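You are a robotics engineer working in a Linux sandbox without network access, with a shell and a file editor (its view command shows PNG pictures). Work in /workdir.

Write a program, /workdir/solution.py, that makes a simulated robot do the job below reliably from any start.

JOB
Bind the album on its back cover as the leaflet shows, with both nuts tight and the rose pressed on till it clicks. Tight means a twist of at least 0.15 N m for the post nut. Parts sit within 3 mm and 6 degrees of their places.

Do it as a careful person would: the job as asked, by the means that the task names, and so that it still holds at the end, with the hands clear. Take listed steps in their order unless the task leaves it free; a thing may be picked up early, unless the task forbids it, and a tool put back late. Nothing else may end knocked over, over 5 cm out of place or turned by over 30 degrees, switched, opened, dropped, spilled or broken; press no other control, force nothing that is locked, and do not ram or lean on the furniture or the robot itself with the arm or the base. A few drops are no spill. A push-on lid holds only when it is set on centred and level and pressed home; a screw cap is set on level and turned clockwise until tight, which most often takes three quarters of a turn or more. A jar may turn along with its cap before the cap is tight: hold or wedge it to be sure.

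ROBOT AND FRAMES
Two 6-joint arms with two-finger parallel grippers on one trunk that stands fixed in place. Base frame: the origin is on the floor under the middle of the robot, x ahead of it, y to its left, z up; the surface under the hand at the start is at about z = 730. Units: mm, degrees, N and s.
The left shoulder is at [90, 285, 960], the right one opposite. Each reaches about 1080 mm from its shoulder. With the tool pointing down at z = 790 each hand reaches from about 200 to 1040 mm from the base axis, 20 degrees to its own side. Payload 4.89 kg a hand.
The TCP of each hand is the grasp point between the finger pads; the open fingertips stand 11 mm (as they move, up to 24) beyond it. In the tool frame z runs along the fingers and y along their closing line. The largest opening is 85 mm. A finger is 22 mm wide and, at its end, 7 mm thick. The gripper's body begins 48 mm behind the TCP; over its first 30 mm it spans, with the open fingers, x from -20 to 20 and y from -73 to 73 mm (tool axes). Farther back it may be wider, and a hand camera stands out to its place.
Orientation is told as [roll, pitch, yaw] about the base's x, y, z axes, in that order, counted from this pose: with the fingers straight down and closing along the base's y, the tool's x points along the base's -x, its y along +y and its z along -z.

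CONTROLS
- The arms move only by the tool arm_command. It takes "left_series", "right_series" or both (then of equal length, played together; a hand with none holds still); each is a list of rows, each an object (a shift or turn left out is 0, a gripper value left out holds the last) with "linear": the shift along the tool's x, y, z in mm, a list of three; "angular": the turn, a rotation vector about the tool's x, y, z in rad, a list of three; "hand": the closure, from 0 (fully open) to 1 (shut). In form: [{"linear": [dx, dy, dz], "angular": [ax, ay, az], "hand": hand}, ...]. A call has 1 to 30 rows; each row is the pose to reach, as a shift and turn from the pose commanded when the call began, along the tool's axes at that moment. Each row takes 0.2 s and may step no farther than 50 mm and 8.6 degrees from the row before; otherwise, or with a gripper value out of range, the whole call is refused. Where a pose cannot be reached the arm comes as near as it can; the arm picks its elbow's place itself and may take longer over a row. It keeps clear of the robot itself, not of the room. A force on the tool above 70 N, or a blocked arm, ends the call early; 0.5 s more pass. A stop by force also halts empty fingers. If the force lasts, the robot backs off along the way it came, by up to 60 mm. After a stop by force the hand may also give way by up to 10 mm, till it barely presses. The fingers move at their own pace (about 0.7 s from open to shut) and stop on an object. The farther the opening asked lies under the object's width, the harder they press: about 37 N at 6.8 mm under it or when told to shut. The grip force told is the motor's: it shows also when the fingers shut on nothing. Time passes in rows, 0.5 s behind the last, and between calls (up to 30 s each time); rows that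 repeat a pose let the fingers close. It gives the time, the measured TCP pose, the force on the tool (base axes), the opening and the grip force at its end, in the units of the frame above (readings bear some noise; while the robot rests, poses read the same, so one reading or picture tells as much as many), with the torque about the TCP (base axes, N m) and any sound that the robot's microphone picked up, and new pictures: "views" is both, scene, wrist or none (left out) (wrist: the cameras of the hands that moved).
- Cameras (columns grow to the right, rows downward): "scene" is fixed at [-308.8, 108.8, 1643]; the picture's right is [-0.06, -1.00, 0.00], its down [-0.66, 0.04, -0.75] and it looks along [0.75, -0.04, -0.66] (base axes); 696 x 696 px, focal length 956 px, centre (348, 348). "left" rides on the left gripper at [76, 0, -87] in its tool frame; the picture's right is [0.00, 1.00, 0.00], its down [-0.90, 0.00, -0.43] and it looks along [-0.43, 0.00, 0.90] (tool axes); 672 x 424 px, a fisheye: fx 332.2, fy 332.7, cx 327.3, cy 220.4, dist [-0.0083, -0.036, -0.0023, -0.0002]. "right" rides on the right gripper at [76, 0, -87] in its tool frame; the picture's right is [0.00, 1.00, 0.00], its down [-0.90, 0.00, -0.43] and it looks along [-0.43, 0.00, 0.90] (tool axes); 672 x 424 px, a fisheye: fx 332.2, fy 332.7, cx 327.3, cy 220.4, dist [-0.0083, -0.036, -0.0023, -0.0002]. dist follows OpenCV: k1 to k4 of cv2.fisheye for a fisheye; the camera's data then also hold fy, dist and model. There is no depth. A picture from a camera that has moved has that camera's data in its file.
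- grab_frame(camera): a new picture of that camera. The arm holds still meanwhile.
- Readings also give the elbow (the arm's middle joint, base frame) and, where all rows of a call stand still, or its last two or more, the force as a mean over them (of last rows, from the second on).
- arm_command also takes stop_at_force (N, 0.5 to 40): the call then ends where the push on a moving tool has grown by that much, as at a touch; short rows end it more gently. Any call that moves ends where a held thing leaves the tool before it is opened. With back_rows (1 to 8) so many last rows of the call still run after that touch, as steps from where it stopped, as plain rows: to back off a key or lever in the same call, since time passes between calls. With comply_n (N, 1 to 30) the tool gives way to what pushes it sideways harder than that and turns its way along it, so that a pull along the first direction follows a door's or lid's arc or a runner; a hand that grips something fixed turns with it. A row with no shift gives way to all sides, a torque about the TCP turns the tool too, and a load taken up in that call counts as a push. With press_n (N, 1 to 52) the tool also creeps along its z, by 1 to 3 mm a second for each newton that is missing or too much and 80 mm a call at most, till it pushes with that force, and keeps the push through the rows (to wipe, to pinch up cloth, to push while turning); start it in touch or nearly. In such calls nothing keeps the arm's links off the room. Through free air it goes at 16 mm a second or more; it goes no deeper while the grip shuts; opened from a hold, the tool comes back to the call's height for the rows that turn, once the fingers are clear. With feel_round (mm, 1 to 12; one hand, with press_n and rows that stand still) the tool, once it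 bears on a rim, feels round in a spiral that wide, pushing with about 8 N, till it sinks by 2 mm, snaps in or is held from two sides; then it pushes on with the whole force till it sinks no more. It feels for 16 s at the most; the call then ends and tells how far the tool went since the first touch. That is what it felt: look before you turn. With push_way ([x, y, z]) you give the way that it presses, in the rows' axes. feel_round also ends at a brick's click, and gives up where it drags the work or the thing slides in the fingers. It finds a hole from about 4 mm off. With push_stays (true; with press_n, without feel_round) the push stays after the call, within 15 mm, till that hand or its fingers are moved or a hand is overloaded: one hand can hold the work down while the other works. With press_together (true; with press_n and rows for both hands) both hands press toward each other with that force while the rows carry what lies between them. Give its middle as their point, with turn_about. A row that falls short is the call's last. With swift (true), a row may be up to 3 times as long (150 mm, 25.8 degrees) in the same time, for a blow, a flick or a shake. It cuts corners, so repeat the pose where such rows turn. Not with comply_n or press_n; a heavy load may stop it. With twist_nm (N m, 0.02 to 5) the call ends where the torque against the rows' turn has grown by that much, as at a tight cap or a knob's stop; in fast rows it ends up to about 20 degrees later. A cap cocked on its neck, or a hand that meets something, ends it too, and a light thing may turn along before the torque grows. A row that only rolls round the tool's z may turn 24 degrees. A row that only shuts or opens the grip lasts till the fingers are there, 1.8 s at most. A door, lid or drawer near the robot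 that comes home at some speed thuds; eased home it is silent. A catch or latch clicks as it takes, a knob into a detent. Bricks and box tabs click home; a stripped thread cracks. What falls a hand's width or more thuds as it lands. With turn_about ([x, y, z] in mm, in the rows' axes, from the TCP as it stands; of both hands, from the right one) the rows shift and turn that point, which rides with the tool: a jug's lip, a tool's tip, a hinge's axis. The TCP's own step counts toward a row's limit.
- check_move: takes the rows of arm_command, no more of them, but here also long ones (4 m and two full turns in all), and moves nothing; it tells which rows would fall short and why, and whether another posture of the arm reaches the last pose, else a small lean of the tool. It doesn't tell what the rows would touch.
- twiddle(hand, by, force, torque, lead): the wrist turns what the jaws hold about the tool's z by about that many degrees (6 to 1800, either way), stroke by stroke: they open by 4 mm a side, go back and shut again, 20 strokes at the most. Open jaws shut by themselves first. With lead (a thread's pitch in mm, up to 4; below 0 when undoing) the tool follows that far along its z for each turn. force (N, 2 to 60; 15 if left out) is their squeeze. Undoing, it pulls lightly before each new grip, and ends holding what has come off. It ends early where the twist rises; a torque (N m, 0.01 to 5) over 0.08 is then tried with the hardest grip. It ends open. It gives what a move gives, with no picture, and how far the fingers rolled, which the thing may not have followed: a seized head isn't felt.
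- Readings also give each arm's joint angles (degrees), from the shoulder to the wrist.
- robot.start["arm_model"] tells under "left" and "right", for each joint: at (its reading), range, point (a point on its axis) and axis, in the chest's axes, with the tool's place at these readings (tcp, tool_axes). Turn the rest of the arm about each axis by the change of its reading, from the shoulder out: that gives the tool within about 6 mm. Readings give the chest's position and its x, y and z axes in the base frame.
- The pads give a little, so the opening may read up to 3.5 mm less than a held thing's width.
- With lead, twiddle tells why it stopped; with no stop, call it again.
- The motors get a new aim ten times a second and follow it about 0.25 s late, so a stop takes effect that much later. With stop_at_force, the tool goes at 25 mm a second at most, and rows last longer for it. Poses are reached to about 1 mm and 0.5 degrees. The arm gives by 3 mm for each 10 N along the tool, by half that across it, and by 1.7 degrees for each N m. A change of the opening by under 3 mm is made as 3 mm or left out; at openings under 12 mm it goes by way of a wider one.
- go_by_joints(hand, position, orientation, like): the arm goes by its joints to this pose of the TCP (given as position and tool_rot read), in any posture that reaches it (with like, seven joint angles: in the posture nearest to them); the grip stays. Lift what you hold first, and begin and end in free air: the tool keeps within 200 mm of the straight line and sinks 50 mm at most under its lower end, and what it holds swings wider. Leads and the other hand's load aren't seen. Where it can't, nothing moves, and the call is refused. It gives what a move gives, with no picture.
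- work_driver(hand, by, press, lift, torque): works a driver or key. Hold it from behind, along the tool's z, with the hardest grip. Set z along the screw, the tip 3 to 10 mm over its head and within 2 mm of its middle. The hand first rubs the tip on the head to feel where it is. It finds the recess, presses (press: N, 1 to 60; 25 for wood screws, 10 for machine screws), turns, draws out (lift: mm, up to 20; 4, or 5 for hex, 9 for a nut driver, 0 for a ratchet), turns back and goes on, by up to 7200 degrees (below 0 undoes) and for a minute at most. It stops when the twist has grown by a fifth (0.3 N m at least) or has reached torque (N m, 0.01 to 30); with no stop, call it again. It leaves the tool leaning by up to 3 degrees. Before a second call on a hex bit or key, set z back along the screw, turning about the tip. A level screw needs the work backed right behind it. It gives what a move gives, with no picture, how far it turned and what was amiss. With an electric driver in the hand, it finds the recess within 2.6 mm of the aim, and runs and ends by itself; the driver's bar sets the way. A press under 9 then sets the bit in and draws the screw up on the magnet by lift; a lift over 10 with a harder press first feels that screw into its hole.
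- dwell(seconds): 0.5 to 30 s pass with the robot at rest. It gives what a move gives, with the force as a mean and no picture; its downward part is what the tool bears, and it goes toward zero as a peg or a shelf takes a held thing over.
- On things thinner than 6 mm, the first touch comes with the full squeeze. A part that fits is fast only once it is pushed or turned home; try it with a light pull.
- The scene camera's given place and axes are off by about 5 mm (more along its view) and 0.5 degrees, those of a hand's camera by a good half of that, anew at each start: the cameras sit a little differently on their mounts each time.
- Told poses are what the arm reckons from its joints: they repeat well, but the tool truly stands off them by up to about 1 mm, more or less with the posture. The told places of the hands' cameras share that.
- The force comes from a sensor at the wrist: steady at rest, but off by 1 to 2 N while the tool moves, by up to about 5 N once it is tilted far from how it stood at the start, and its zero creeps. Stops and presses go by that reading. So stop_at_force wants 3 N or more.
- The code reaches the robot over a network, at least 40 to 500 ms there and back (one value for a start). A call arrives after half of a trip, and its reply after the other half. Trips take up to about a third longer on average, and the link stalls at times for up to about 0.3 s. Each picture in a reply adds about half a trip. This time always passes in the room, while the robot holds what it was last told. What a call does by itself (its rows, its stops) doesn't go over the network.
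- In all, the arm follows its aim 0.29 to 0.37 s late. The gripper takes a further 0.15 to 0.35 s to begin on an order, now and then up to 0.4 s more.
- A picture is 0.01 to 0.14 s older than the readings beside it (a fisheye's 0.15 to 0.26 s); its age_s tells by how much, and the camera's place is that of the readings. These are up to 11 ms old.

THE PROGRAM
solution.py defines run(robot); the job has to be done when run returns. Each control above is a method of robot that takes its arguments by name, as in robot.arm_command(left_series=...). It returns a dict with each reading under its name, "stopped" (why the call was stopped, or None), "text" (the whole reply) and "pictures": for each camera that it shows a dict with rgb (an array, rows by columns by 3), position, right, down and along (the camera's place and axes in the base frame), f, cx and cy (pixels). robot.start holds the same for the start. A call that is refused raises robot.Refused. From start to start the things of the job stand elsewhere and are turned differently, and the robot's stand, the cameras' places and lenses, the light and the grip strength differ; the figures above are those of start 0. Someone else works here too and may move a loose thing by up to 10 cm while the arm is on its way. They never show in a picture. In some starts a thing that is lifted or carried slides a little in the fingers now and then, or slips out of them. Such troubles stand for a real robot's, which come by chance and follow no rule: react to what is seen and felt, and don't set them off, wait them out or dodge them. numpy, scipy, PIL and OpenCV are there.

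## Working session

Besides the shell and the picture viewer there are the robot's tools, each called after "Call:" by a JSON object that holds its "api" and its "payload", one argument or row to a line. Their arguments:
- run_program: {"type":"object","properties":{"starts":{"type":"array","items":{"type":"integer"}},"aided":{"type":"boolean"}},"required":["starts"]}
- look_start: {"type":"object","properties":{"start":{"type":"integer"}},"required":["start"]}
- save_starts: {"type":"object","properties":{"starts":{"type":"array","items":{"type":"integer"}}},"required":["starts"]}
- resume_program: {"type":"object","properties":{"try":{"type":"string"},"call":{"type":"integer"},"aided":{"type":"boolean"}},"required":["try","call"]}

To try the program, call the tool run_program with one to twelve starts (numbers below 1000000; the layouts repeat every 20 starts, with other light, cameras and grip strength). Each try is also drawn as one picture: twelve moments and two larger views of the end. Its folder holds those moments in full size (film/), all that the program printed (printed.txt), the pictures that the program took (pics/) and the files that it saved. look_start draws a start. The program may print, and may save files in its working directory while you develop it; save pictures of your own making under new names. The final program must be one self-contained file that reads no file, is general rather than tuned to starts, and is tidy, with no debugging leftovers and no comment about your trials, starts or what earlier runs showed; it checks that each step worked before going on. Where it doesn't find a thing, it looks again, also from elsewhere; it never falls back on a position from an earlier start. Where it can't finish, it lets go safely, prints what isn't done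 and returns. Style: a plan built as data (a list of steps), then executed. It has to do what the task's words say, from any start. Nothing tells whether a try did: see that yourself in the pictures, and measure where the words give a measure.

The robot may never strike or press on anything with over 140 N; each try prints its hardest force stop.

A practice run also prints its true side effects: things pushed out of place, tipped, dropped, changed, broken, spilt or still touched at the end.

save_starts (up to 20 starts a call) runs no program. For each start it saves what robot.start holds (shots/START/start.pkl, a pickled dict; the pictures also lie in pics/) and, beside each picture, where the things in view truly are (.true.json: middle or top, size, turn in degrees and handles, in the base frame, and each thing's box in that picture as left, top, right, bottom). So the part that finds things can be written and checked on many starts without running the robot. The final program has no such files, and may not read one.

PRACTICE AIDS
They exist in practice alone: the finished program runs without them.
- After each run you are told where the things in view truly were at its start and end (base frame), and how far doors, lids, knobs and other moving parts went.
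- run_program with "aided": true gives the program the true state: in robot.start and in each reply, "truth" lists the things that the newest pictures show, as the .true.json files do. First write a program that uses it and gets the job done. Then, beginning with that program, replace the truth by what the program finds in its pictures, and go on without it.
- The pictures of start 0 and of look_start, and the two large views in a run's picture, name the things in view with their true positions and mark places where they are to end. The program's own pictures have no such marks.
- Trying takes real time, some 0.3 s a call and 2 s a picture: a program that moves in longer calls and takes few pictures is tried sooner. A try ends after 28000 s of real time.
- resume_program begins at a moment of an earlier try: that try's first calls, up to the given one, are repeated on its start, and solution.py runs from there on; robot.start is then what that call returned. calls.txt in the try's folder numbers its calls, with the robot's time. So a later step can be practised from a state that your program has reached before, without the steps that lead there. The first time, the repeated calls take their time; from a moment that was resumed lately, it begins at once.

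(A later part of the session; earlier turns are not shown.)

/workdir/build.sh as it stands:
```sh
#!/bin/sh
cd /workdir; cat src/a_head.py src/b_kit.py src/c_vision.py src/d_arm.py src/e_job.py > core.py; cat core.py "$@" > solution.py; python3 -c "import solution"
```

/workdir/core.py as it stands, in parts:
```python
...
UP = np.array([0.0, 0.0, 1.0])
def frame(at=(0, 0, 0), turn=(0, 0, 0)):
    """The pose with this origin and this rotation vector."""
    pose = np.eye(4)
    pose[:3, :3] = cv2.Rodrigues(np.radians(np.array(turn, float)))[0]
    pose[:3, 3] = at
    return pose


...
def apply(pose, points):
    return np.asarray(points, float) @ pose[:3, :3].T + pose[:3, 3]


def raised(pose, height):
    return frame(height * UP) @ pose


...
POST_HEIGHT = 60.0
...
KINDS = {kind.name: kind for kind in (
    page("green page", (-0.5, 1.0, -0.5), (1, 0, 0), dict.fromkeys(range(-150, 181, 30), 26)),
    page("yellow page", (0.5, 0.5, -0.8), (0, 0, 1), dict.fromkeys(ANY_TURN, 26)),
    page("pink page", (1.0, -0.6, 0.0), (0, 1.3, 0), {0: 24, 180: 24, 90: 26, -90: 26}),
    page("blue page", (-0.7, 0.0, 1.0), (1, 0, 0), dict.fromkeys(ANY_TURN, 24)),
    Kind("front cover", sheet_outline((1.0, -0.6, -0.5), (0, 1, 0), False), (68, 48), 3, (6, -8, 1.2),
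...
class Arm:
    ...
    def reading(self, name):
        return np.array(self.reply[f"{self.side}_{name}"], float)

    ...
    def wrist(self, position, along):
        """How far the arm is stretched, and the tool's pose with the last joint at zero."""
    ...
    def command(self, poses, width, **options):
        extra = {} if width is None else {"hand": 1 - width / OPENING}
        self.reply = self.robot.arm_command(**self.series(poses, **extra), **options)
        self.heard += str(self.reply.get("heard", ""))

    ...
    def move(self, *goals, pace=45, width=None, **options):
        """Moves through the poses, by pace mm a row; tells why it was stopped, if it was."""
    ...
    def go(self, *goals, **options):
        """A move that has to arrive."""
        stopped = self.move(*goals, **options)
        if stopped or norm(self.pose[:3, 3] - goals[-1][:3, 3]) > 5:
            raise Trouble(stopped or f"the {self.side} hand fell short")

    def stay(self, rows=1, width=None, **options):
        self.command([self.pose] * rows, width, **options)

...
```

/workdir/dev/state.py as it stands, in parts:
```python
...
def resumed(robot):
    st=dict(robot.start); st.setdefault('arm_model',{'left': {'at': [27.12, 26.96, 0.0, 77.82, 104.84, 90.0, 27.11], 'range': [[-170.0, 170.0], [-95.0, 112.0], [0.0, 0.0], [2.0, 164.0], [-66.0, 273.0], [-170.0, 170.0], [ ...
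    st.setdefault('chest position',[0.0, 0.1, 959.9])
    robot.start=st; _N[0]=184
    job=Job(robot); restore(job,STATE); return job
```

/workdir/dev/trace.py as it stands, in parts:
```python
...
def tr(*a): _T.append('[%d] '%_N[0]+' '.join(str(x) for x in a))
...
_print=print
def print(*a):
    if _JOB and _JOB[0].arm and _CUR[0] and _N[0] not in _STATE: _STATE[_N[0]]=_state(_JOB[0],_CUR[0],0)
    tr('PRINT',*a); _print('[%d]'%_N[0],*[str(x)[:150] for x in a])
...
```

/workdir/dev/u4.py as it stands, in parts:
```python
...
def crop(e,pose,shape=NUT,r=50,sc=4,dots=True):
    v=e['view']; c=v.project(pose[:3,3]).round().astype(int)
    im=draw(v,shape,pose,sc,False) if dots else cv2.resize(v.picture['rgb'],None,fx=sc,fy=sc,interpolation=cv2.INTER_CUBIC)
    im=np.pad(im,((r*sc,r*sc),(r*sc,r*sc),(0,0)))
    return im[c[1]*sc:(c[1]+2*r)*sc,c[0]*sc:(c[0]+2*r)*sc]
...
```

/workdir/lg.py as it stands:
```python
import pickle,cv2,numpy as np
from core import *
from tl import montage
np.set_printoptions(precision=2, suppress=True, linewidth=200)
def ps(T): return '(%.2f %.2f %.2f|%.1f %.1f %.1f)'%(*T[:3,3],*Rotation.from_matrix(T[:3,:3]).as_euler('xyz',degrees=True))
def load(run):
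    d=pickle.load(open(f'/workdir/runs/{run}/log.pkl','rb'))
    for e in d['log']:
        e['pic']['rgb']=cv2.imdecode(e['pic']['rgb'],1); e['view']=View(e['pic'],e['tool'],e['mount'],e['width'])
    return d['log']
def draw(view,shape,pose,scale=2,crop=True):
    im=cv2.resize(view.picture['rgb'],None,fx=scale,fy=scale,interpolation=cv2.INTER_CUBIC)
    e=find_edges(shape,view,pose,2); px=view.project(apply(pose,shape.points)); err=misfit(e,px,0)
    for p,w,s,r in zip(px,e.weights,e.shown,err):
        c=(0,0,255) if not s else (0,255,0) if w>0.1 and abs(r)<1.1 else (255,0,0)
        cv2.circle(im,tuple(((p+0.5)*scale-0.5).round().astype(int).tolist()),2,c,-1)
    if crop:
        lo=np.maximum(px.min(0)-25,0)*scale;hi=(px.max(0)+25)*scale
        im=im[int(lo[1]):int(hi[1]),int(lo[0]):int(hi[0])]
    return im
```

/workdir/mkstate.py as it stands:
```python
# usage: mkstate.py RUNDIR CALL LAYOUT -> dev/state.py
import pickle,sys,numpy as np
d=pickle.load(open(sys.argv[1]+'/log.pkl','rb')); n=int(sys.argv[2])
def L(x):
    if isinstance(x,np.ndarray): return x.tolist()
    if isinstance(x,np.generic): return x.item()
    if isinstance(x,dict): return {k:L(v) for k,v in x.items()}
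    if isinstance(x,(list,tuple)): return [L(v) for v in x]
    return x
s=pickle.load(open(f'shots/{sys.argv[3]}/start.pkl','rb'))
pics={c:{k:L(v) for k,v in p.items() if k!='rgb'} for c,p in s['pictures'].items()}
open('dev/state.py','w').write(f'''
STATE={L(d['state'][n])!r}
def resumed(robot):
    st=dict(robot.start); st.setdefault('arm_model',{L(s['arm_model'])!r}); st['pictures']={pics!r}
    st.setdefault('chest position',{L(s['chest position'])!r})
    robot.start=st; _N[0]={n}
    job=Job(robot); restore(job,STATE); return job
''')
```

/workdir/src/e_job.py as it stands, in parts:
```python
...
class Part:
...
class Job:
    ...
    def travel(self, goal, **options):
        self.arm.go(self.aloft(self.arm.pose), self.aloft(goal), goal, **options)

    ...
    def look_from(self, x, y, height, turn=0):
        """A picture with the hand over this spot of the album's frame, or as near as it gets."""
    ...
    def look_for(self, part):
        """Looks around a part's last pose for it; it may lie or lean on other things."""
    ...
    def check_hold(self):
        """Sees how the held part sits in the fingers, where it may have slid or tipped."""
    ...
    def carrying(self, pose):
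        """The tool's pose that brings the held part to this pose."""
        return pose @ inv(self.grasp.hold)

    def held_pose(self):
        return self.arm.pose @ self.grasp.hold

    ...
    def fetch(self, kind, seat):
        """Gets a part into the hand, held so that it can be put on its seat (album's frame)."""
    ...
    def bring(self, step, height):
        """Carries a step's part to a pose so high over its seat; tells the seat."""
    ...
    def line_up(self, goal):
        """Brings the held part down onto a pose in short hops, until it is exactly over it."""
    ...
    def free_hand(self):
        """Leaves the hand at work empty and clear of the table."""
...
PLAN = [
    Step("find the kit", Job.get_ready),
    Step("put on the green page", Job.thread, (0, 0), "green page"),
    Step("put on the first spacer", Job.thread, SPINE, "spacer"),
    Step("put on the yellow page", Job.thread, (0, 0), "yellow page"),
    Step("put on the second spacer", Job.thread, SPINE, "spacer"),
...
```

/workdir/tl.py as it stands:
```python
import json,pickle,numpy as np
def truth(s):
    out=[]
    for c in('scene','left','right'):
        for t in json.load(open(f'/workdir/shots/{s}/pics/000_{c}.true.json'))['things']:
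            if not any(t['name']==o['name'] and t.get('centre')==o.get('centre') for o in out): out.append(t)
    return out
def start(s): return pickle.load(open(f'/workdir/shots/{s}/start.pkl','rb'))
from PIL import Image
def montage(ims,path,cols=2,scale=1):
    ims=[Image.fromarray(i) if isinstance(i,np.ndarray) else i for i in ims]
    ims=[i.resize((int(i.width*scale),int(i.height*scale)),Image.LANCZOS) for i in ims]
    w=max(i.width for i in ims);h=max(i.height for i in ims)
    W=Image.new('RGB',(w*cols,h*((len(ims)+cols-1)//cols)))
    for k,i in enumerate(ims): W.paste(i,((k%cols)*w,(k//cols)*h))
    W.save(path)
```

View /workdir/v/a.png

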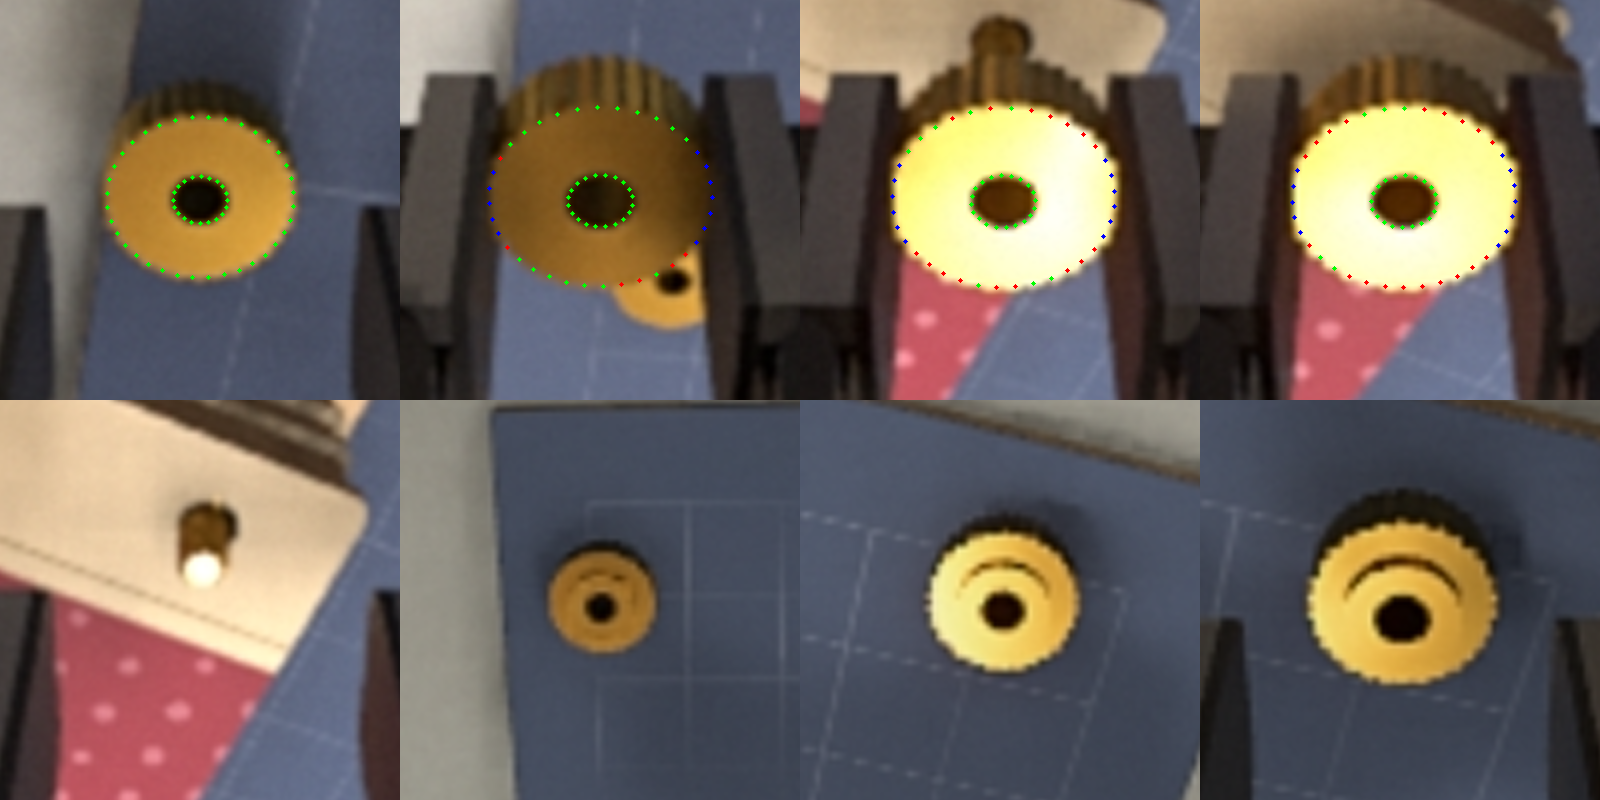

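```bash
cd /workdir && for s in 61 56 54; do echo == $s; sed -n '/DONE put on the front cover/,$p' runs/015_start$s/trace.txt | grep -v "follow\|CHOOSE" | sed 's/arm_command//; s/the commanded pose.*//; s/{.hand.*0.22}//' | cut -c1-260 | head -34; done
```

```text
== 61
[271] DONE put on the front cover t 486.9
[281]   hold (-0.87 -0.12 -14.10|-0.1 0.1 -30.1) s1.00 w 21.1 F [ 0.7  0.  -0.8] at (-240.71 -148.83 85.60|-0.0 -0.0 -0.7)
[283]   hold (-0.88 -0.14 -14.09|-0.2 -0.1 -30.1) s1.00 w 21.1 F [ 0.3 -0.2  0. ] at (-57.07 30.64 77.51|-0.2 -0.1 -0.1)
[287]   lined (0.45 0.47 0.32|-0.0 0.4 -0.1)
[288]   >  {'stop_at_force': 5} [711.1, 111.4, 826.1] [0.4, 0.0, 0.2] [-0.01, 0.12, -0.01] 21.1 ['stopped in row 4 (left hand): touch']
[289]   hold (-0.88 -0.15 -14.08|-0.2 -0.2 -30.1) s1.00 w 21.1 F [ 0.4 -0.3 -0.3] at (-56.95 31.24 71.51|0.2 -0.4 -0.1)
[290]   >  {'press_n': 8, 'feel_round': 3} [708.9, 110.2, 821.6] [-1.2, -0.4, 1.7] [0.02, 0.17, -0.03] 21.1 ['the left tool went since the first touch: [-1.9, -1.5, -4.3]', 'stopped in row 3 (left hand): it sank and bears again, or is held from two sides; 
[292]   hold (-0.59 -0.06 -14.05|-0.1 -0.4 -30.2) s1.00 w 21.1 F [-0.3  0.   0.3] at (-57.14 29.70 66.95|0.5 -0.1 -0.7)
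[293] DONE set on the first nut t 527.7
[296]   nut height 4.69 s0.98
[298]   > twiddle  [708.7, 110.7, 817.5] [0.7, -0.2, 0.3] [0.04, 0.12, -0.03] 32.3 ['fingers rolled: 900.0', 'strokes: 7']
[300]   nut height 0.35 s0.89
[302]   > twiddle  [708.2, 110.5, 814.5] [0.7, -0.2, 0.2] [0.03, 0.12, -0.02] 32.3 ['fingers rolled: 900.0', 'strokes: 7']
[304]   nut height -2.11 s0.84
[306]   > twiddle  [708.9, 111.4, 815.8] [0.6, 0.4, 0.0] [-0.04, 0.11, -0.01] 32.3 ['fingers rolled: 379.0', 'strokes: 5', 'stopped: the twist at the wrist rose to the torque asked for']
[308]   nut height -2.56 s0.88
[308] DONE tighten the first nut t 704.8
[317]   hold (0.29 -0.14 -14.41|0.0 0.3 -29.9) s0.96 w 22.1 F [ 0.5 -0.1 -0.4] at (-290.01 -157.17 84.69|0.0 0.1 -4.8)
[319]   hold (0.23 -0.15 -14.40|0.0 0.2 -29.9) s0.96 w 22.1 F [ 0.7 -0.1 -0.3] at (-56.24 -32.06 78.30|0.1 0.3 -0.2)
[320]   lined (0.17 -0.12 0.10|-0.1 -0.2 -0.3)
[321]   >  {'stop_at_force': 5} [665.9, 68.1, 827.1] [0.4, -0.4, 0.7] [0.08, 0.08, -0.01] 22.1 ['stopped in row 3 (left hand): touch']
[322]   hold (0.26 -0.17 -14.39|0.0 0.2 -29.9) s0.96 w 22.1 F [ 0.6 -0.4  0.5] at (-57.03 -30.74 72.01|-0.0 -0.2 -0.3)
[323]   >  {'press_n': 8, 'feel_round': 3} [661.7, 67.8, 820.6] [4.3, -0.8, 7.3] [0.12, -0.04, -0.01] 21.1 ['the left tool went since the first touch: [-4.1, 0.0, -6.5]']
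[325]   hold (2.65 -0.24 -14.39|0.1 0.1 -22.8) s0.63 w 21.1 F [ 4.4 -0.3  2.2] at (-58.16 -33.32 65.83|0.1 -0.2 6.1)
[326] DONE set on the second nut t 748.0
[329]   nut height 3.66 s0.98
[331]   > twiddle  [664.7, 67.4, 818.3] [0.8, 0.1, 0.0] [0.0, 0.16, -0.03] 32.3 ['fingers rolled: 900.0', 'strokes: 7']
[333]   nut height 1.52 s1.00
[335]   > twiddle  [665.7, 67.2, 815.9] [0.8, 0.6, -0.1] [-0.09, 0.15, -0.01] 32.3 ['fingers rolled: 900.0', 'strokes: 7']
[337]   nut height -0.49 s0.95
[339]   > twiddle  [665.3, 68.0, 816.5] [0.3, 0.4, 0.4] [-0.03, 0.07, -0.02] 32.7 ['fingers rolled: 379.0', 'strokes: 5', 'stopped: the twist at the wrist rose to the torque asked for']
[341]   nut height -1.36 s0.98
[341] DONE tighten the second nut t 928.0
[345]   cover (-0.59 -0.13 50.74|1.9 -0.0 -0.9) s0.60 49.349999999999994
== 56
[308] DONE put on the front cover t 512.7
[318]   hold (0.18 -0.13 -14.31|0.0 0.0 -89.8) s1.00 w 21.3 F [-0.4  1.5 -0.5] at (-327.76 -155.69 84.59|-0.1 0.0 -1.3)
[320]   hold (0.12 -0.11 -14.30|0.1 0.0 -89.8) s0.88 w 21.3 F [-0.1  1.1  0.2] at (-56.96 30.83 79.70|-0.0 0.1 -15.1)
[324]   lined (0.33 1.01 0.20|0.2 -0.6 -0.1)
[325]   >  {'stop_at_force': 5} [709.2, 40.9, 820.6] [0.7, 1.2, 1.1] [-0.21, 0.03, 0.02] 21.3 ['stopped in row 6 (right hand): touch']
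[326]   hold (0.15 -0.13 -14.31|0.0 0.1 -89.8) s0.83 w 21.3 F [0.9 1.2 0.5] at (-56.65 31.14 67.09|-0.1 0.2 -14.6)
[327] DONE set on the first nut t 542.5
[330]   nut height 6.42 s1.00
[332]   > twiddle  [709.8, 41.6, 818.3] [0.0, 1.8, 0.2] [-0.25, -0.03, -0.03] 32.5 ['fingers rolled: 900.0', 'strokes: 7']
[334]   nut height 3.27 s0.93
[336]   > twiddle  [709.7, 40.5, 815.2] [0.1, 1.3, 0.2] [-0.16, 0.01, -0.02] 32.5 ['fingers rolled: 900.0', 'strokes: 7']
[338]   nut height 1.56 s0.95
[340]   > twiddle  [710.4, 40.8, 814.8] [0.1, 0.8, -0.4] [-0.11, -0.01, -0.01] 32.5 ['fingers rolled: 379.0', 'strokes: 5', 'stopped: the twist at the wrist rose to the torque asked for']
[342]   nut height 1.20 s0.96
[342] DONE tighten the first nut t 719.0
[351]   hold (0.35 -0.10 -14.08|0.1 -0.1 -75.2) s0.98 w 21.6 F [ 0.   1.3 -1. ] at (-230.07 -154.50 84.62|0.1 -0.2 -7.1)
[353]   hold (0.37 -0.07 -14.08|0.1 -0.2 -75.2) s0.80 w 21.6 F [-0.2  1.4 -0.4] at (-56.83 -30.25 79.92|-0.1 -0.4 0.1)
[355]   lined (0.03 -0.21 0.22|0.3 -0.1 -0.4)
[356]   >  {'stop_at_force': 5} [664.8, -3.2, 824.4] [0.0, 1.7, 0.0] [-0.23, -0.05, 0.03] 21.6 ['stopped in row 5 (right hand): touch']
[357]   hold (0.38 -0.09 -14.09|0.0 -0.2 -75.2) s0.82 w 21.6 F [ 0.2  1.8 -0.1] at (-56.88 -31.14 71.11|0.3 -0.2 0.1)
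[358]   >  {'press_n': 8, 'feel_round': 3} [661.6, -7.5, 820.1] [6.8, 2.1, 6.4] [-0.08, -0.35, 0.02] 21.3 ['the right tool went since the first touch: [-3.6, -4.0, -0.1]']
[360]   hold (1.22 -0.12 -14.08|0.2 -0.3 -71.5) s0.82 w 21.3 F [5.8 2.7 4.5] at (-56.05 -36.16 67.02|0.5 -0.2 4.9)
[361] DONE set on the second nut t 763.8
[364]   nut height 5.94 s1.00
[366]   > twiddle  [666.9, -5.1, 817.0] [-0.1, 1.0, -0.5] [-0.12, -0.04, -0.01] 32.8 ['fingers rolled: 900.0', 'strokes: 7']
[368]   nut height 4.41 s0.95
[370]   > twiddle  [666.6, -4.5, 816.5] [-0.4, 0.8, 0.3] [-0.1, -0.07, 0.0] 32.8 ['fingers rolled: 900.0', 'strokes: 7']
[372]   nut height 1.05 s0.95
[374]   > twiddle  [666.6, -4.5, 813.9] [-0.5, 0.7, -0.6] [-0.07, -0.09, -0.02] 33.5 ['fingers rolled: 379.0', 'strokes: 5', 'stopped: the twist at the wrist rose to the torque asked for']
[376]   nut height 0.70 s0.96
[376] DONE tighten the second nut t 940.0
[380]   cover (0.87 0.15 49.26|0.3 0.5 0.2) s0.60 49.349999999999994
[389]   hold (-0.21 0.07 -15.30|-0.1 -0.2 -45.0) s0.91 w 29.6 F [ 0.5  1.  -1.3] at (287.91 -182.14 83.00|-0.0 0.0 -19.1)
[391]   hold (-0.29 0.08 -15.29|0.1 -0.3 -45.0) s0.93 w 29.6 F [0.  1.3 0.2] at (46.21 26.06 72.91|0.3 -0.4 0.2)
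== 54
[226] DONE put on the front cover t 419.1
[236]   hold (-0.16 0.06 -13.90|0.2 0.0 -120.1) s0.55 w 21.8 F [-0.9  0.1 -1.7] at (-336.35 -174.28 85.30|0.0 -0.0 0.8)
[238]   hold (-0.17 0.04 -13.91|0.3 -0.0 -120.1) s0.86 w 21.8 F [-1.3 -0.1 -1.3] at (-56.39 30.19 78.79|0.1 0.3 -45.3)
[242]   lined (-0.07 -0.48 -0.00|-0.1 0.0 -0.4)
[243]   >  {'stop_at_force': 5} [482.3, -372.6, 821.4] [-0.9, 0.3, -0.9] [-0.04, -0.09, 0.02] 21.8 ['stopped in row 6 (right hand): touch']
[244]   hold (-0.25 0.07 -13.93|0.1 -0.1 -120.2) s0.84 w 21.8 F [-0.9  0.3 -0.9] at (-57.33 31.07 67.07|-0.1 -0.0 -45.0)
[245] DONE set on the first nut t 453.8
[248]   nut height 6.04 s0.95
[250]   > twiddle  [480.6, -372.2, 821.3] [-0.4, 0.8, -0.9] [-0.12, -0.05, 0.0] 33.7 ['fingers rolled: 900.0', 'strokes: 7']
[252]   nut height 2.14 s0.91
[254]   > twiddle  [482.1, -373.2, 815.0] [-0.3, 0.6, -1.3] [-0.07, -0.03, 0.02] 32.3 ['fingers rolled: 900.0', 'strokes: 7']
[256]   nut height 0.01 s0.93
[258]   > twiddle  [482.3, -373.1, 815.5] [-0.3, 0.4, -1.5] [-0.04, -0.04, 0.01] 32.6 ['fingers rolled: 377.0', 'strokes: 5', 'stopped: the twist at the wrist rose to the torque asked for']
[260]   nut height -0.88 s0.96
[260] DONE tighten the first nut t 635.6
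[269]   hold (-0.78 0.08 -14.89|0.1 -0.3 -105.1) s0.98 w 21.8 F [-0.5  0.8 -1.9] at (-212.60 -169.19 84.41|0.1 -0.0 -11.9)
[271]   hold (-0.79 0.13 -14.92|-0.1 -0.4 -106.1) s0.82 w 21.8 F [-1.5  0.4 -1.5] at (-56.63 -30.61 78.78|-0.1 -0.5 -31.1)
[275]   lined (-0.60 -0.47 -0.02|0.0 0.2 -0.2)
[276]   >  {'stop_at_force': 5} [420.4, -372.6, 826.4] [-1.5, 0.2, -1.6] [-0.08, -0.2, 0.01] 21.8 ['stopped in row 4 (right hand): touch']
[277]   hold (-0.71 0.12 -14.93|-0.2 -0.5 -106.2) s0.77 w 21.8 F [-1.2  0.1 -1.3] at (-57.49 -31.14 70.96|-0.1 -0.1 -30.2)
[278]   >  {'press_n': 8, 'feel_round': 3} [420.6, -367.6, 822.1] [0.4, -1.9, -1.4] [-0.07, -0.2, 0.0] 21.8 ['the right tool went since the first touch: [0.3, 5.1, -0.6]', 'stopped in row 3 (right hand): it sank and bears again, or is held from two sides; 
[280]   hold (-0.07 0.38 -14.93|-0.1 -0.6 -106.2) s0.77 w 21.8 F [ 0.4 -1.9 -1.7] at (-62.14 -30.66 66.66|0.3 -1.5 -29.9)
[281] DONE set on the second nut t 678.2
[284]   nut height 5.43 s0.96
[286]   > twiddle  [419.5, -373.6, 818.9] [-0.4, 0.5, -2.3] [-0.07, -0.05, 0.01] 32.3 ['fingers rolled: 900.0', 'strokes: 7']
[288]   nut height 1.33 s0.91
[290]   > twiddle  [419.2, -373.4, 816.5] [0.4, 0.0, -1.0] [0.02, 0.08, 0.01] 32.3 ['fingers rolled: 900.0', 'strokes: 7']
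[292]   nut height -1.38 s0.91
[294]   > twiddle  [418.6, -373.5, 815.3] [-0.9, 0.8, -1.2] [-0.11, -0.1, 0.01] 32.3 ['fingers rolled: 377.0', 'strokes: 5', 'stopped: the twist at the wrist rose to the torque asked for']
[296]   nut height -0.31 s0.91
[296] DONE tighten the second nut t 859.9
[300]   cover (-0.18 -0.45 49.12|0.4 0.4 -0.0) s0.55 49.349999999999994
[309]   hold (0.04 0.10 -15.20|0.5 0.1 -150.2) s0.80 w 30.3 F [-0.5 -0.2 -2. ] at (229.36 -169.33 84.00|0.1 0.0 -136.1)
[311]   hold (-0.11 -0.01 -15.18|0.5 0.3 -149.9) s0.88 w 30.3 F [-0.7 -0.1 -1.2] at (46.37 25.59 73.72|0.1 -0.1 0.3)
```

```bash
cd /workdir; ls runs/015_start61 runs/015_start61/film; cat runs/015_start61/printed.txt | tail -30 | cut -c1-250; sed -n 320,326p runs/015_start61/calls.txt; for r in runs/01[35]*; do grep -B2 "feel_round" $r/trace.txt | grep -v "stop_at_force\|^--" | sed "s/.*at (/${r: -2} at (/; s/.*first touch/   went/; s/the commanded.*//" | cut -c1-150| paste - -; done
```

```text
runs/015_start61:
calls.txt
film
film.png
log.pkl
pics
printed.txt
solution.py
trace.txt

runs/015_start61/film:
00_0s.png
01_40s.png
02_65s.png
03_101s.png
04_150s.png
05_191s.png
06_267s.png
07_330s.png
08_454s.png
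09_702s.png
10_816s.png
11_980s.png
[365] The album is bound.
320 724.2 s arm_command
321 725.6 s arm_command
322 726.6 s arm_command
323 744.2 s arm_command
324 745.2 s arm_command
325 746.2 s arm_command
326 748.0 s arm_command
42 at (-56.58 -31.19 71.56|0.0 -0.2 -29.8)	   went: [-0.8, -1.8, -3.4]', 'stopped in row 3 (right hand): it sank and bears again, or is held from two sides; 
47 at (-57.05 -31.07 71.32|0.1 -0.0 -14.6)	   went: [-0.8, 3.5, -0.2]']
48 at (-57.14 31.33 70.85|-0.2 -0.0 -12.6)	   went: [1.5, -0.2, -1.9]']
48 at (-56.63 -30.96 71.79|-0.2 -0.1 0.0)	   went: [-1.2, 0.1, -5.5]', 'stopped in row 3 (right hand): it sank and bears again, or is held from two sides; 
50 at (-57.04 -30.47 71.77|-0.3 0.2 -15.3)	   went: [-2.0, -1.3, -4.7]', 'stopped in row 3 (right hand): it sank and bears again, or is held from two sides; 
51 at (-57.10 31.19 70.98|0.1 0.2 -29.9)	   went: [0.4, 0.4, -3.4]']
51 at (-56.70 -30.84 70.09|-0.0 -0.1 -40.5)	   went: [-2.2, -1.7, -3.3]', 'stopped in row 3 (right hand): it sank and bears again, or is held from two sides; 
54 at (-57.49 -31.14 70.96|-0.1 -0.1 -30.2)	   went: [0.3, 5.1, -0.6]', 'stopped in row 3 (right hand): it sank and bears again, or is held from two sides; 
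56 at (-56.88 -31.14 71.11|0.3 -0.2 0.1)	   went: [-3.6, -4.0, -0.1]']
61 at (-56.95 31.24 71.51|0.2 -0.4 -0.1)	   went: [-1.9, -1.5, -4.3]', 'stopped in row 3 (left hand): it sank and bears again, or is held from two sides; 
61 at (-57.03 -30.74 72.01|-0.0 -0.2 -0.3)	   went: [-4.1, 0.0, -6.5]']
```

```bash
cd /workdir && cat > dev/u5.py <<'E'
from lg import *
L=load('015_start61'); e={x['n']:x for x in L}
ns=[n for n in e if n>=308]; print(ns)
montage([e[n]['pic']['rgb'] for n in (319,325,329,343)],'v/a.png',2,1.15)
E
./py dev/u5.py
```

```text
[308, 311, 313, 317, 319, 322, 325, 329, 333, 337, 341, 343, 345, 349, 351, 355, 358, 364]
```

View /workdir/v/a.png

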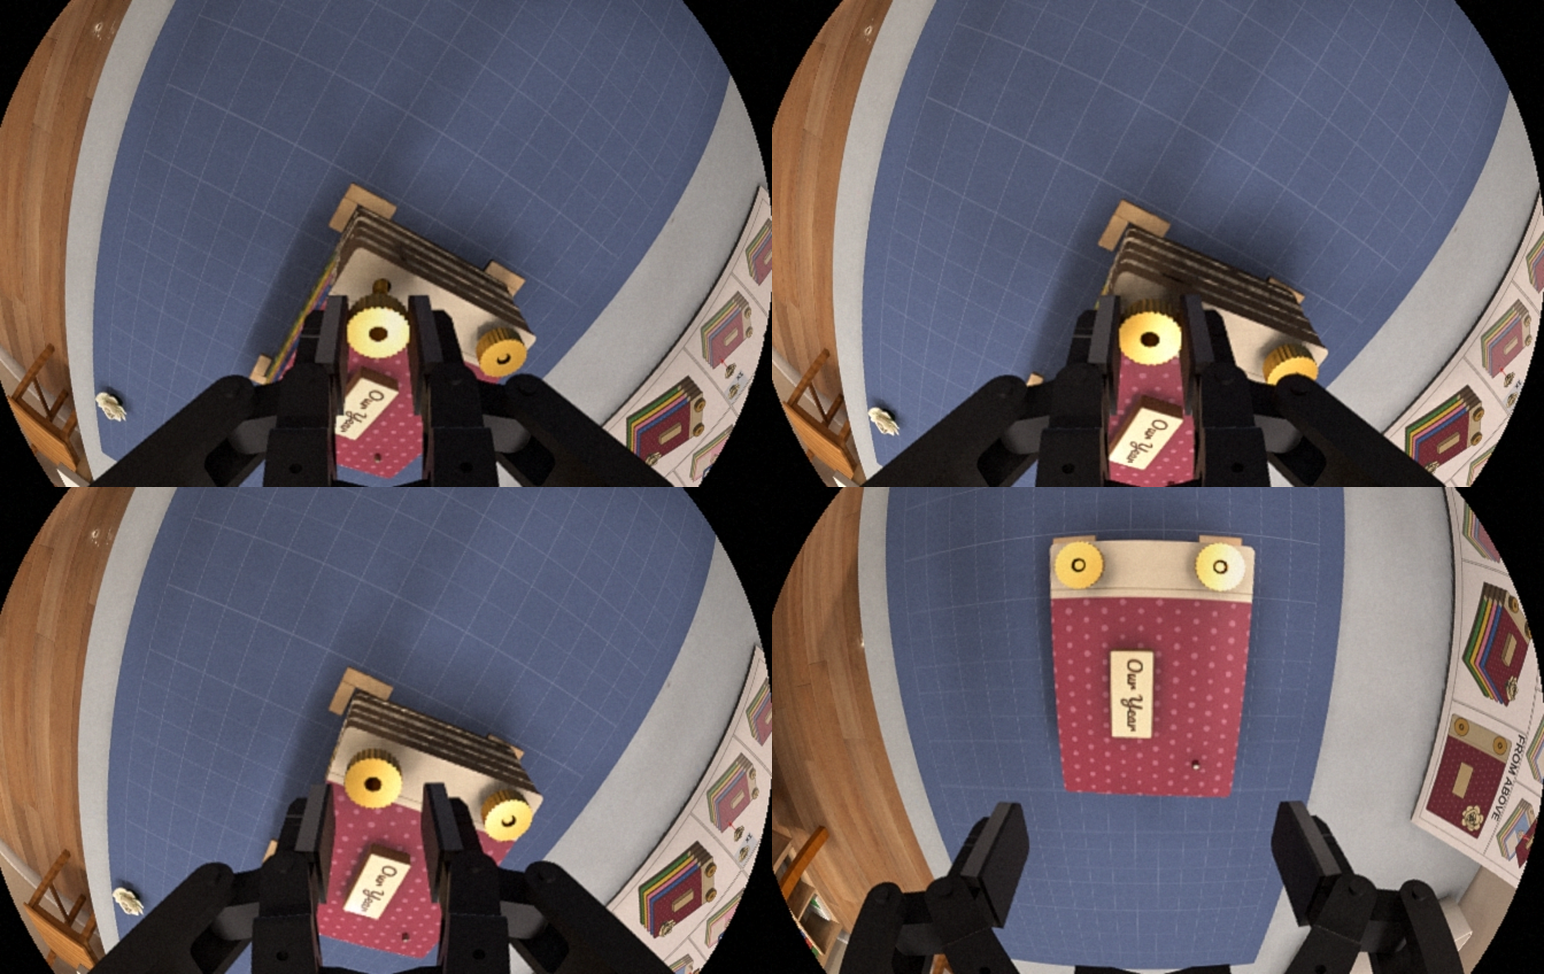

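```bash
cd /workdir && ./py mkstate.py runs/015_start61 308 1 && cat > dev/x1.py <<'E'
def experiment(robot):
    job=resumed(robot); step=PLAN[12]
    seat = job.bring(step, POST_HEIGHT - job.stack + 7); arm=job.arm
    entry = raised(seat, POST_HEIGHT - job.stack)
    job.check_hold(); job.check_hold=lambda:None
    def at(): return '(%.1f %.1f %.1f)'%tuple(job.held_pose()[:3,3]-entry[:3,3])
    for off in [(0,0)]+[(r*np.cos(a),r*np.sin(a)) for r in (0.6,1.2) for a in np.radians(range(0,360,60))]:
        e=frame((*off,0))@entry
        job.line_up(raised(e,2))
        arm.move(job.carrying(raised(e,-8)),pace=2,stop_at_force=5); s=[at()]
        if job.held_pose()[2,3]-entry[2,3]>-3.5:
            arm.stay(rows=6,press_n=9,comply_n=2); s.append(at()+str(arm.reading('wrist_force'))); 
        if job.held_pose()[2,3]-entry[2,3]>-3.5:
            p=arm.pose
            arm.command([frame((0.9*np.cos(a),0.9*np.sin(a),0))@p for a in np.radians(range(0,540,45))]+[p],None,press_n=7); s.append(at()+str(arm.reading('wrist_force'))); 
        _print(*s)
        arm.go(raised(arm.pose,12),pace=6)
E
./build.sh dev/trace.py dev/state.py dev/x1.py
```

```text
(no output)
```

Call:
{"api": "resume_program", "payload": {
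  "try": "015_start61",
  "call": 308
}}

```text
start 61: the program ran to its end; ended at 886 s after 99 calls; force stops 0; side effects: al nut0 is still touched; picture: runs/016_start61/film.png
truly, at the start (base frame, mm): green album page middle [549.0, 337.0, 742.0], turned 141.0 degrees; spine spacer middle [710.0, 270.0, 739.0], turned 89.0 degrees; yellow album page middle [877.0, -191.0, 742.0], turned -49.0 degrees; spine spacer middle [878.0, 92.0, 740.0], turned -77.0 degrees; pink album page middle [969.0, -99.0, 742.0], turned -43.0 degrees; spine spacer middle [516.0, 76.0, 740.0], turned 138.0 degrees; blue album page middle [488.0, 198.0, 742.0], turned -48.0 degrees; spine spacer middle [750.0, -125.0, 740.0], turned -39.0 degrees; front cover middle [636.0, -42.0, 742.0], turned -44.0 degrees; post nut middle [414.0, 145.0, 742.0], turned -45.0 degrees; post nut middle [453.0, 115.0, 742.0], turned -32.0 degrees; cover rose middle [755.0, -206.0, 745.0], turned 116.0 degrees; album project board middle [707.0, 28.0, 735.0], turned -45.0 degrees; back cover middle [728.0, 49.0, 767.0], turned -45.0 degrees; album leaflet middle [923.0, 339.0, 863.0], turned -42.0 degrees
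truly, at the end (base frame, mm): green album page middle [723.0, 52.0, 753.0], turned -44.0 degrees; spine spacer middle [685.0, 91.0, 781.0], turned 136.0 degrees; yellow album page middle [724.0, 52.0, 764.0], turned -44.0 degrees; spine spacer middle [686.0, 91.0, 792.0], turned -44.0 degrees; pink album page middle [726.0, 51.0, 775.0], turned -44.0 degrees; spine spacer middle [684.0, 91.0, 769.0], turned 136.0 degrees; blue album page middle [726.0, 51.0, 787.0], turned -44.0 degrees; spine spacer middle [683.0, 92.0, 758.0], turned -44.0 degrees; front cover middle [727.0, 51.0, 798.0], turned -44.0 degrees; post nut middle [666.0, 68.0, 813.0], turned -60.0 degrees; post nut middle [708.0, 112.0, 804.0], turned -55.0 degrees; cover rose middle [755.0, -207.0, 745.0], turned 116.0 degrees; back cover middle [725.0, 51.0, 774.0], turned -44.0 degrees; album project board middle [707.0, 28.0, 735.0], turned -45.0 degrees; album leaflet middle [923.0, 339.0, 863.0], turned -42.0 degrees
(-0.5 -0.3 -0.5) (-0.7 -0.2 -5.0)[-2.3  0.7  9.3]
(-0.0 -0.0 -1.1) (-0.5 -0.6 -1.9)[ 0.6 -0.9  8.9] (-0.5 -0.6 -1.9)[ 0.8 -1.4  6.7]
(-0.0 -0.0 -1.2) (-0.5 -0.5 -1.9)[ 0.5 -0.6  7.4] (-0.6 -0.4 -1.9)[ 0.7 -0.8  5. ]
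(0.1 0.2 -1.0) (-0.1 -0.2 -2.0)[-0.5 -0.9  7.7] (-0.1 -0.2 -2.1)[-1.  -1.4  8. ]
(-0.9 0.0 -1.2) (-1.2 -0.6 -2.3)[-2.   0.5  6. ] (-1.1 -0.4 -2.3)[-0.5 -1.6  5.3]
(-0.7 -0.2 0.2) (-0.6 -1.0 -2.4)[-0.6 -1.6  5.5] (-0.5 -0.9 -2.4)[ 0.1 -2.1  3.4]
(-0.6 -0.5 -1.0) (-0.6 -1.2 -2.1)[ 0.1 -1.1  5.7] (-0.7 -1.0 -2.0)[ 0.7 -1.1  3.7]
(1.3 0.3 -0.6) (0.5 0.1 -2.5)[ 0.2 -1.1  5.8] (0.5 0.2 -2.5)[ 0.4 -1.1  3.8]
(0.1 0.4 -1.6) (-0.4 0.2 -2.4)[-1.1 -2.   5.3] (-0.4 0.2 -2.4)[-1.2 -1.9  5.4]
(-0.8 1.8 -1.4) (-0.8 0.8 -2.3)[-0.4 -1.   5.4] (-0.9 0.8 -2.3)[ 0.4 -1.5  3.5]
(-1.5 -0.6 -1.9) (-1.2 -0.6 -2.0)[-1.3  1.2  7. ] (-1.1 0.3 -2.2)[-0.4  0.   5.4]
(-0.9 -1.6 -1.8) (-0.8 -1.2 -2.0)[-1.   0.6  6.4] (-0.5 -1.1 -2.0)[-0.6  0.6  4.3]
(0.3 -0.8 -0.7) (0.0 -1.2 -2.5)[-0.7 -1.5  6. ] (0.1 -1.0 -2.5)[ 0.5 -1.6  4.1]
```

```bash
cd /workdir && ./py mkstate.py runs/015_start57 281 17 && cat > dev/x2.py <<'E'
def experiment(robot):
    job=resumed(robot); job.free_hand(); TR=[]
    def where(name):
        t=[x for x in robot.grab_frame(camera=job.arm.side)['truth'] if name in x['name']]
        TR.append((_N[0],t)); return t
    def around(c):
        x,y,_=apply(inv(job.album),c)
        for dx,dy,h,t in ((110,0,170,0),(-40,0,170,0),(-40,0,90,0),(0,-40,90,90),(0,40,90,-90),(40,0,90,180)):
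            try: job.look_from(x+dx,y+dy,h,t)
            except Trouble as e: tr(e)
    around((558,-22,747)); _print(where('nut'))
    kind=KINDS['rose']
    for k,tip in enumerate((0,0,0,10,20,30,40)):
        try: job.fetch(kind,frame((46,26,60)))
        except Trouble as e: _print(e); break
        arm=job.arm
        goal=job.album@frame((-200,-30,80))
        tool=arm.wrist(goal[:3,3]+(0,0,15),-UP)[1]@frame(turn=(0,tip,0))
        job.travel(tool); p=Part(kind,job.held_pose()); job.held=None
        arm.command([frame((0,12*i*(k%3),0))@tool for i in range(1,5)],45); arm.stay(rows=8)
        job.look_from(-170,-30,200); t=where('rose'); _print(tip,[(x['centre'],x.get('tilt')) for x in t])
        if t and t[0].get('tilt',0)>15:
            around(t[0]['centre']); break
        job.look_for(p)
    pickle.dump(TR,open('tr.pkl','wb'))
E
./build.sh dev/trace.py dev/state.py dev/x2.py
```

```text
(no output)
```

Call:
{"api": "resume_program", "payload": {
  "try": "015_start57",
  "call": 281,
  "aided": true
}}

```text
start 57: the program ran to its end; ended at 799 s after 141 calls; force stops 0; side effects: none; picture: runs/017_start57/film.png
truly, at the start (base frame, mm): green album page middle [619.0, 233.0, 742.0], turned 107.0 degrees; spine spacer middle [693.0, 85.0, 740.0], turned -41.0 degrees; yellow album page middle [912.0, -297.0, 742.0], turned -49.0 degrees; spine spacer middle [896.0, 3.0, 740.0], turned 71.0 degrees; pink album page middle [990.0, -144.0, 742.0], turned -18.0 degrees; spine spacer middle [594.0, -14.0, 740.0], turned -48.0 degrees; blue album page middle [523.0, 92.0, 742.0], turned -48.0 degrees; spine spacer middle [745.0, -230.0, 740.0], turned 151.0 degrees; front cover middle [672.0, -148.0, 742.0], turned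 -44.0 degrees; post nut middle [450.0, 2.0, 742.0], turned -180.0 degrees; post nut middle [518.0, -35.0, 742.0], turned 124.0 degrees; cover rose middle [798.0, -353.0, 745.0], turned 18.0 degrees; album project board middle [742.0, -78.0, 735.0], turned -45.0 degrees; back cover middle [764.0, -57.0, 767.0], turned -45.0 degrees; album leaflet middle [952.0, 232.0, 863.0], turned -49.0 degrees
truly, at the end (base frame, mm): green album page middle [764.0, -55.0, 746.0], turned -45.0 degrees; spine spacer middle [722.0, -16.0, 747.0], turned -45.0 degrees; yellow album page middle [763.0, -56.0, 757.0], turned -45.0 degrees; spine spacer middle [723.0, -17.0, 781.0], turned 135.0 degrees; pink album page middle [763.0, -56.0, 768.0], turned -45.0 degrees; spine spacer middle [722.0, -16.0, 758.0], turned -45.0 degrees; blue album page middle [763.0, -56.0, 779.0], turned -45.0 degrees; spine spacer middle [723.0, -17.0, 769.0], turned 135.0 degrees; front cover middle [763.0, -56.0, 791.0], turned -45.0 degrees; post nut middle [558.0, -22.0, 747.0], turned -165.0 degrees; post nut middle [518.0, -35.0, 742.0], turned 124.0 degrees; cover rose middle [571.0, 86.0, 747.0], turned -20.0 degrees; back cover middle [763.0, -56.0, 767.0], turned -45.0 degrees; album project board middle [742.0, -78.0, 735.0], turned -45.0 degrees; album leaflet middle [952.0, 232.0, 863.0], turned -49.0 degrees
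[{'name': 'post nut', 'centre': [558.0, -22.0, 747.0], 'size': [22.0, 22.0, 12.0], 'yaw': -165.0, 'tilt': 90, 'foot_top_z': [732.0, 762.0]}, {'name': 'post nut', 'centre': [518.0, -35.0, 742.0], 'size': [22.0, 22.0, 12.0], 'yaw': 124.0, 'tilt': 0, 'foot_top_z': [736.0, 748.0]}]
0 [([602.0, 63.0, 745.0], 0)]
0 [([601.0, 72.0, 745.0], 0)]
0 [([602.0, 80.0, 745.0], 0)]
10 [([596.0, 62.0, 745.0], 0)]
20 [([593.0, 62.0, 745.0], 0)]
30 [([571.0, 86.0, 747.0], 45)]
```

```bash
cd /workdir && cat > dev/u6.py <<'E'
from lg import *
from dev.u4 import crop
L=load('017_start57'); T=pickle.load(open('runs/017_start57/tr.pkl','rb')); print(T[1],T[-1])
ims=[crop(e,frame((558,-22,747)),r=33,dots=False) for e in L[:6]]+[crop(e,frame((571,86,747)),r=44,sc=3,dots=False) for e in L[-6:]]
montage(ims,'v/a.png',6)
E
./py dev/u6.py
```

```text
(313, [{'name': 'cover rose', 'centre': [602.0, 63.0, 745.0], 'size': [31.0, 31.0, 18.0], 'yaw': 60.0, 'tilt': 0, 'foot_top_z': [736.0, 754.0]}]) (408, [{'name': 'cover rose', 'centre': [571.0, 86.0, 747.0], 'size': [31.0, 31.0, 18.0], 'yaw': -20.0, 'tilt': 45, 'foot_top_z': [727.0, 768.0]}])
```

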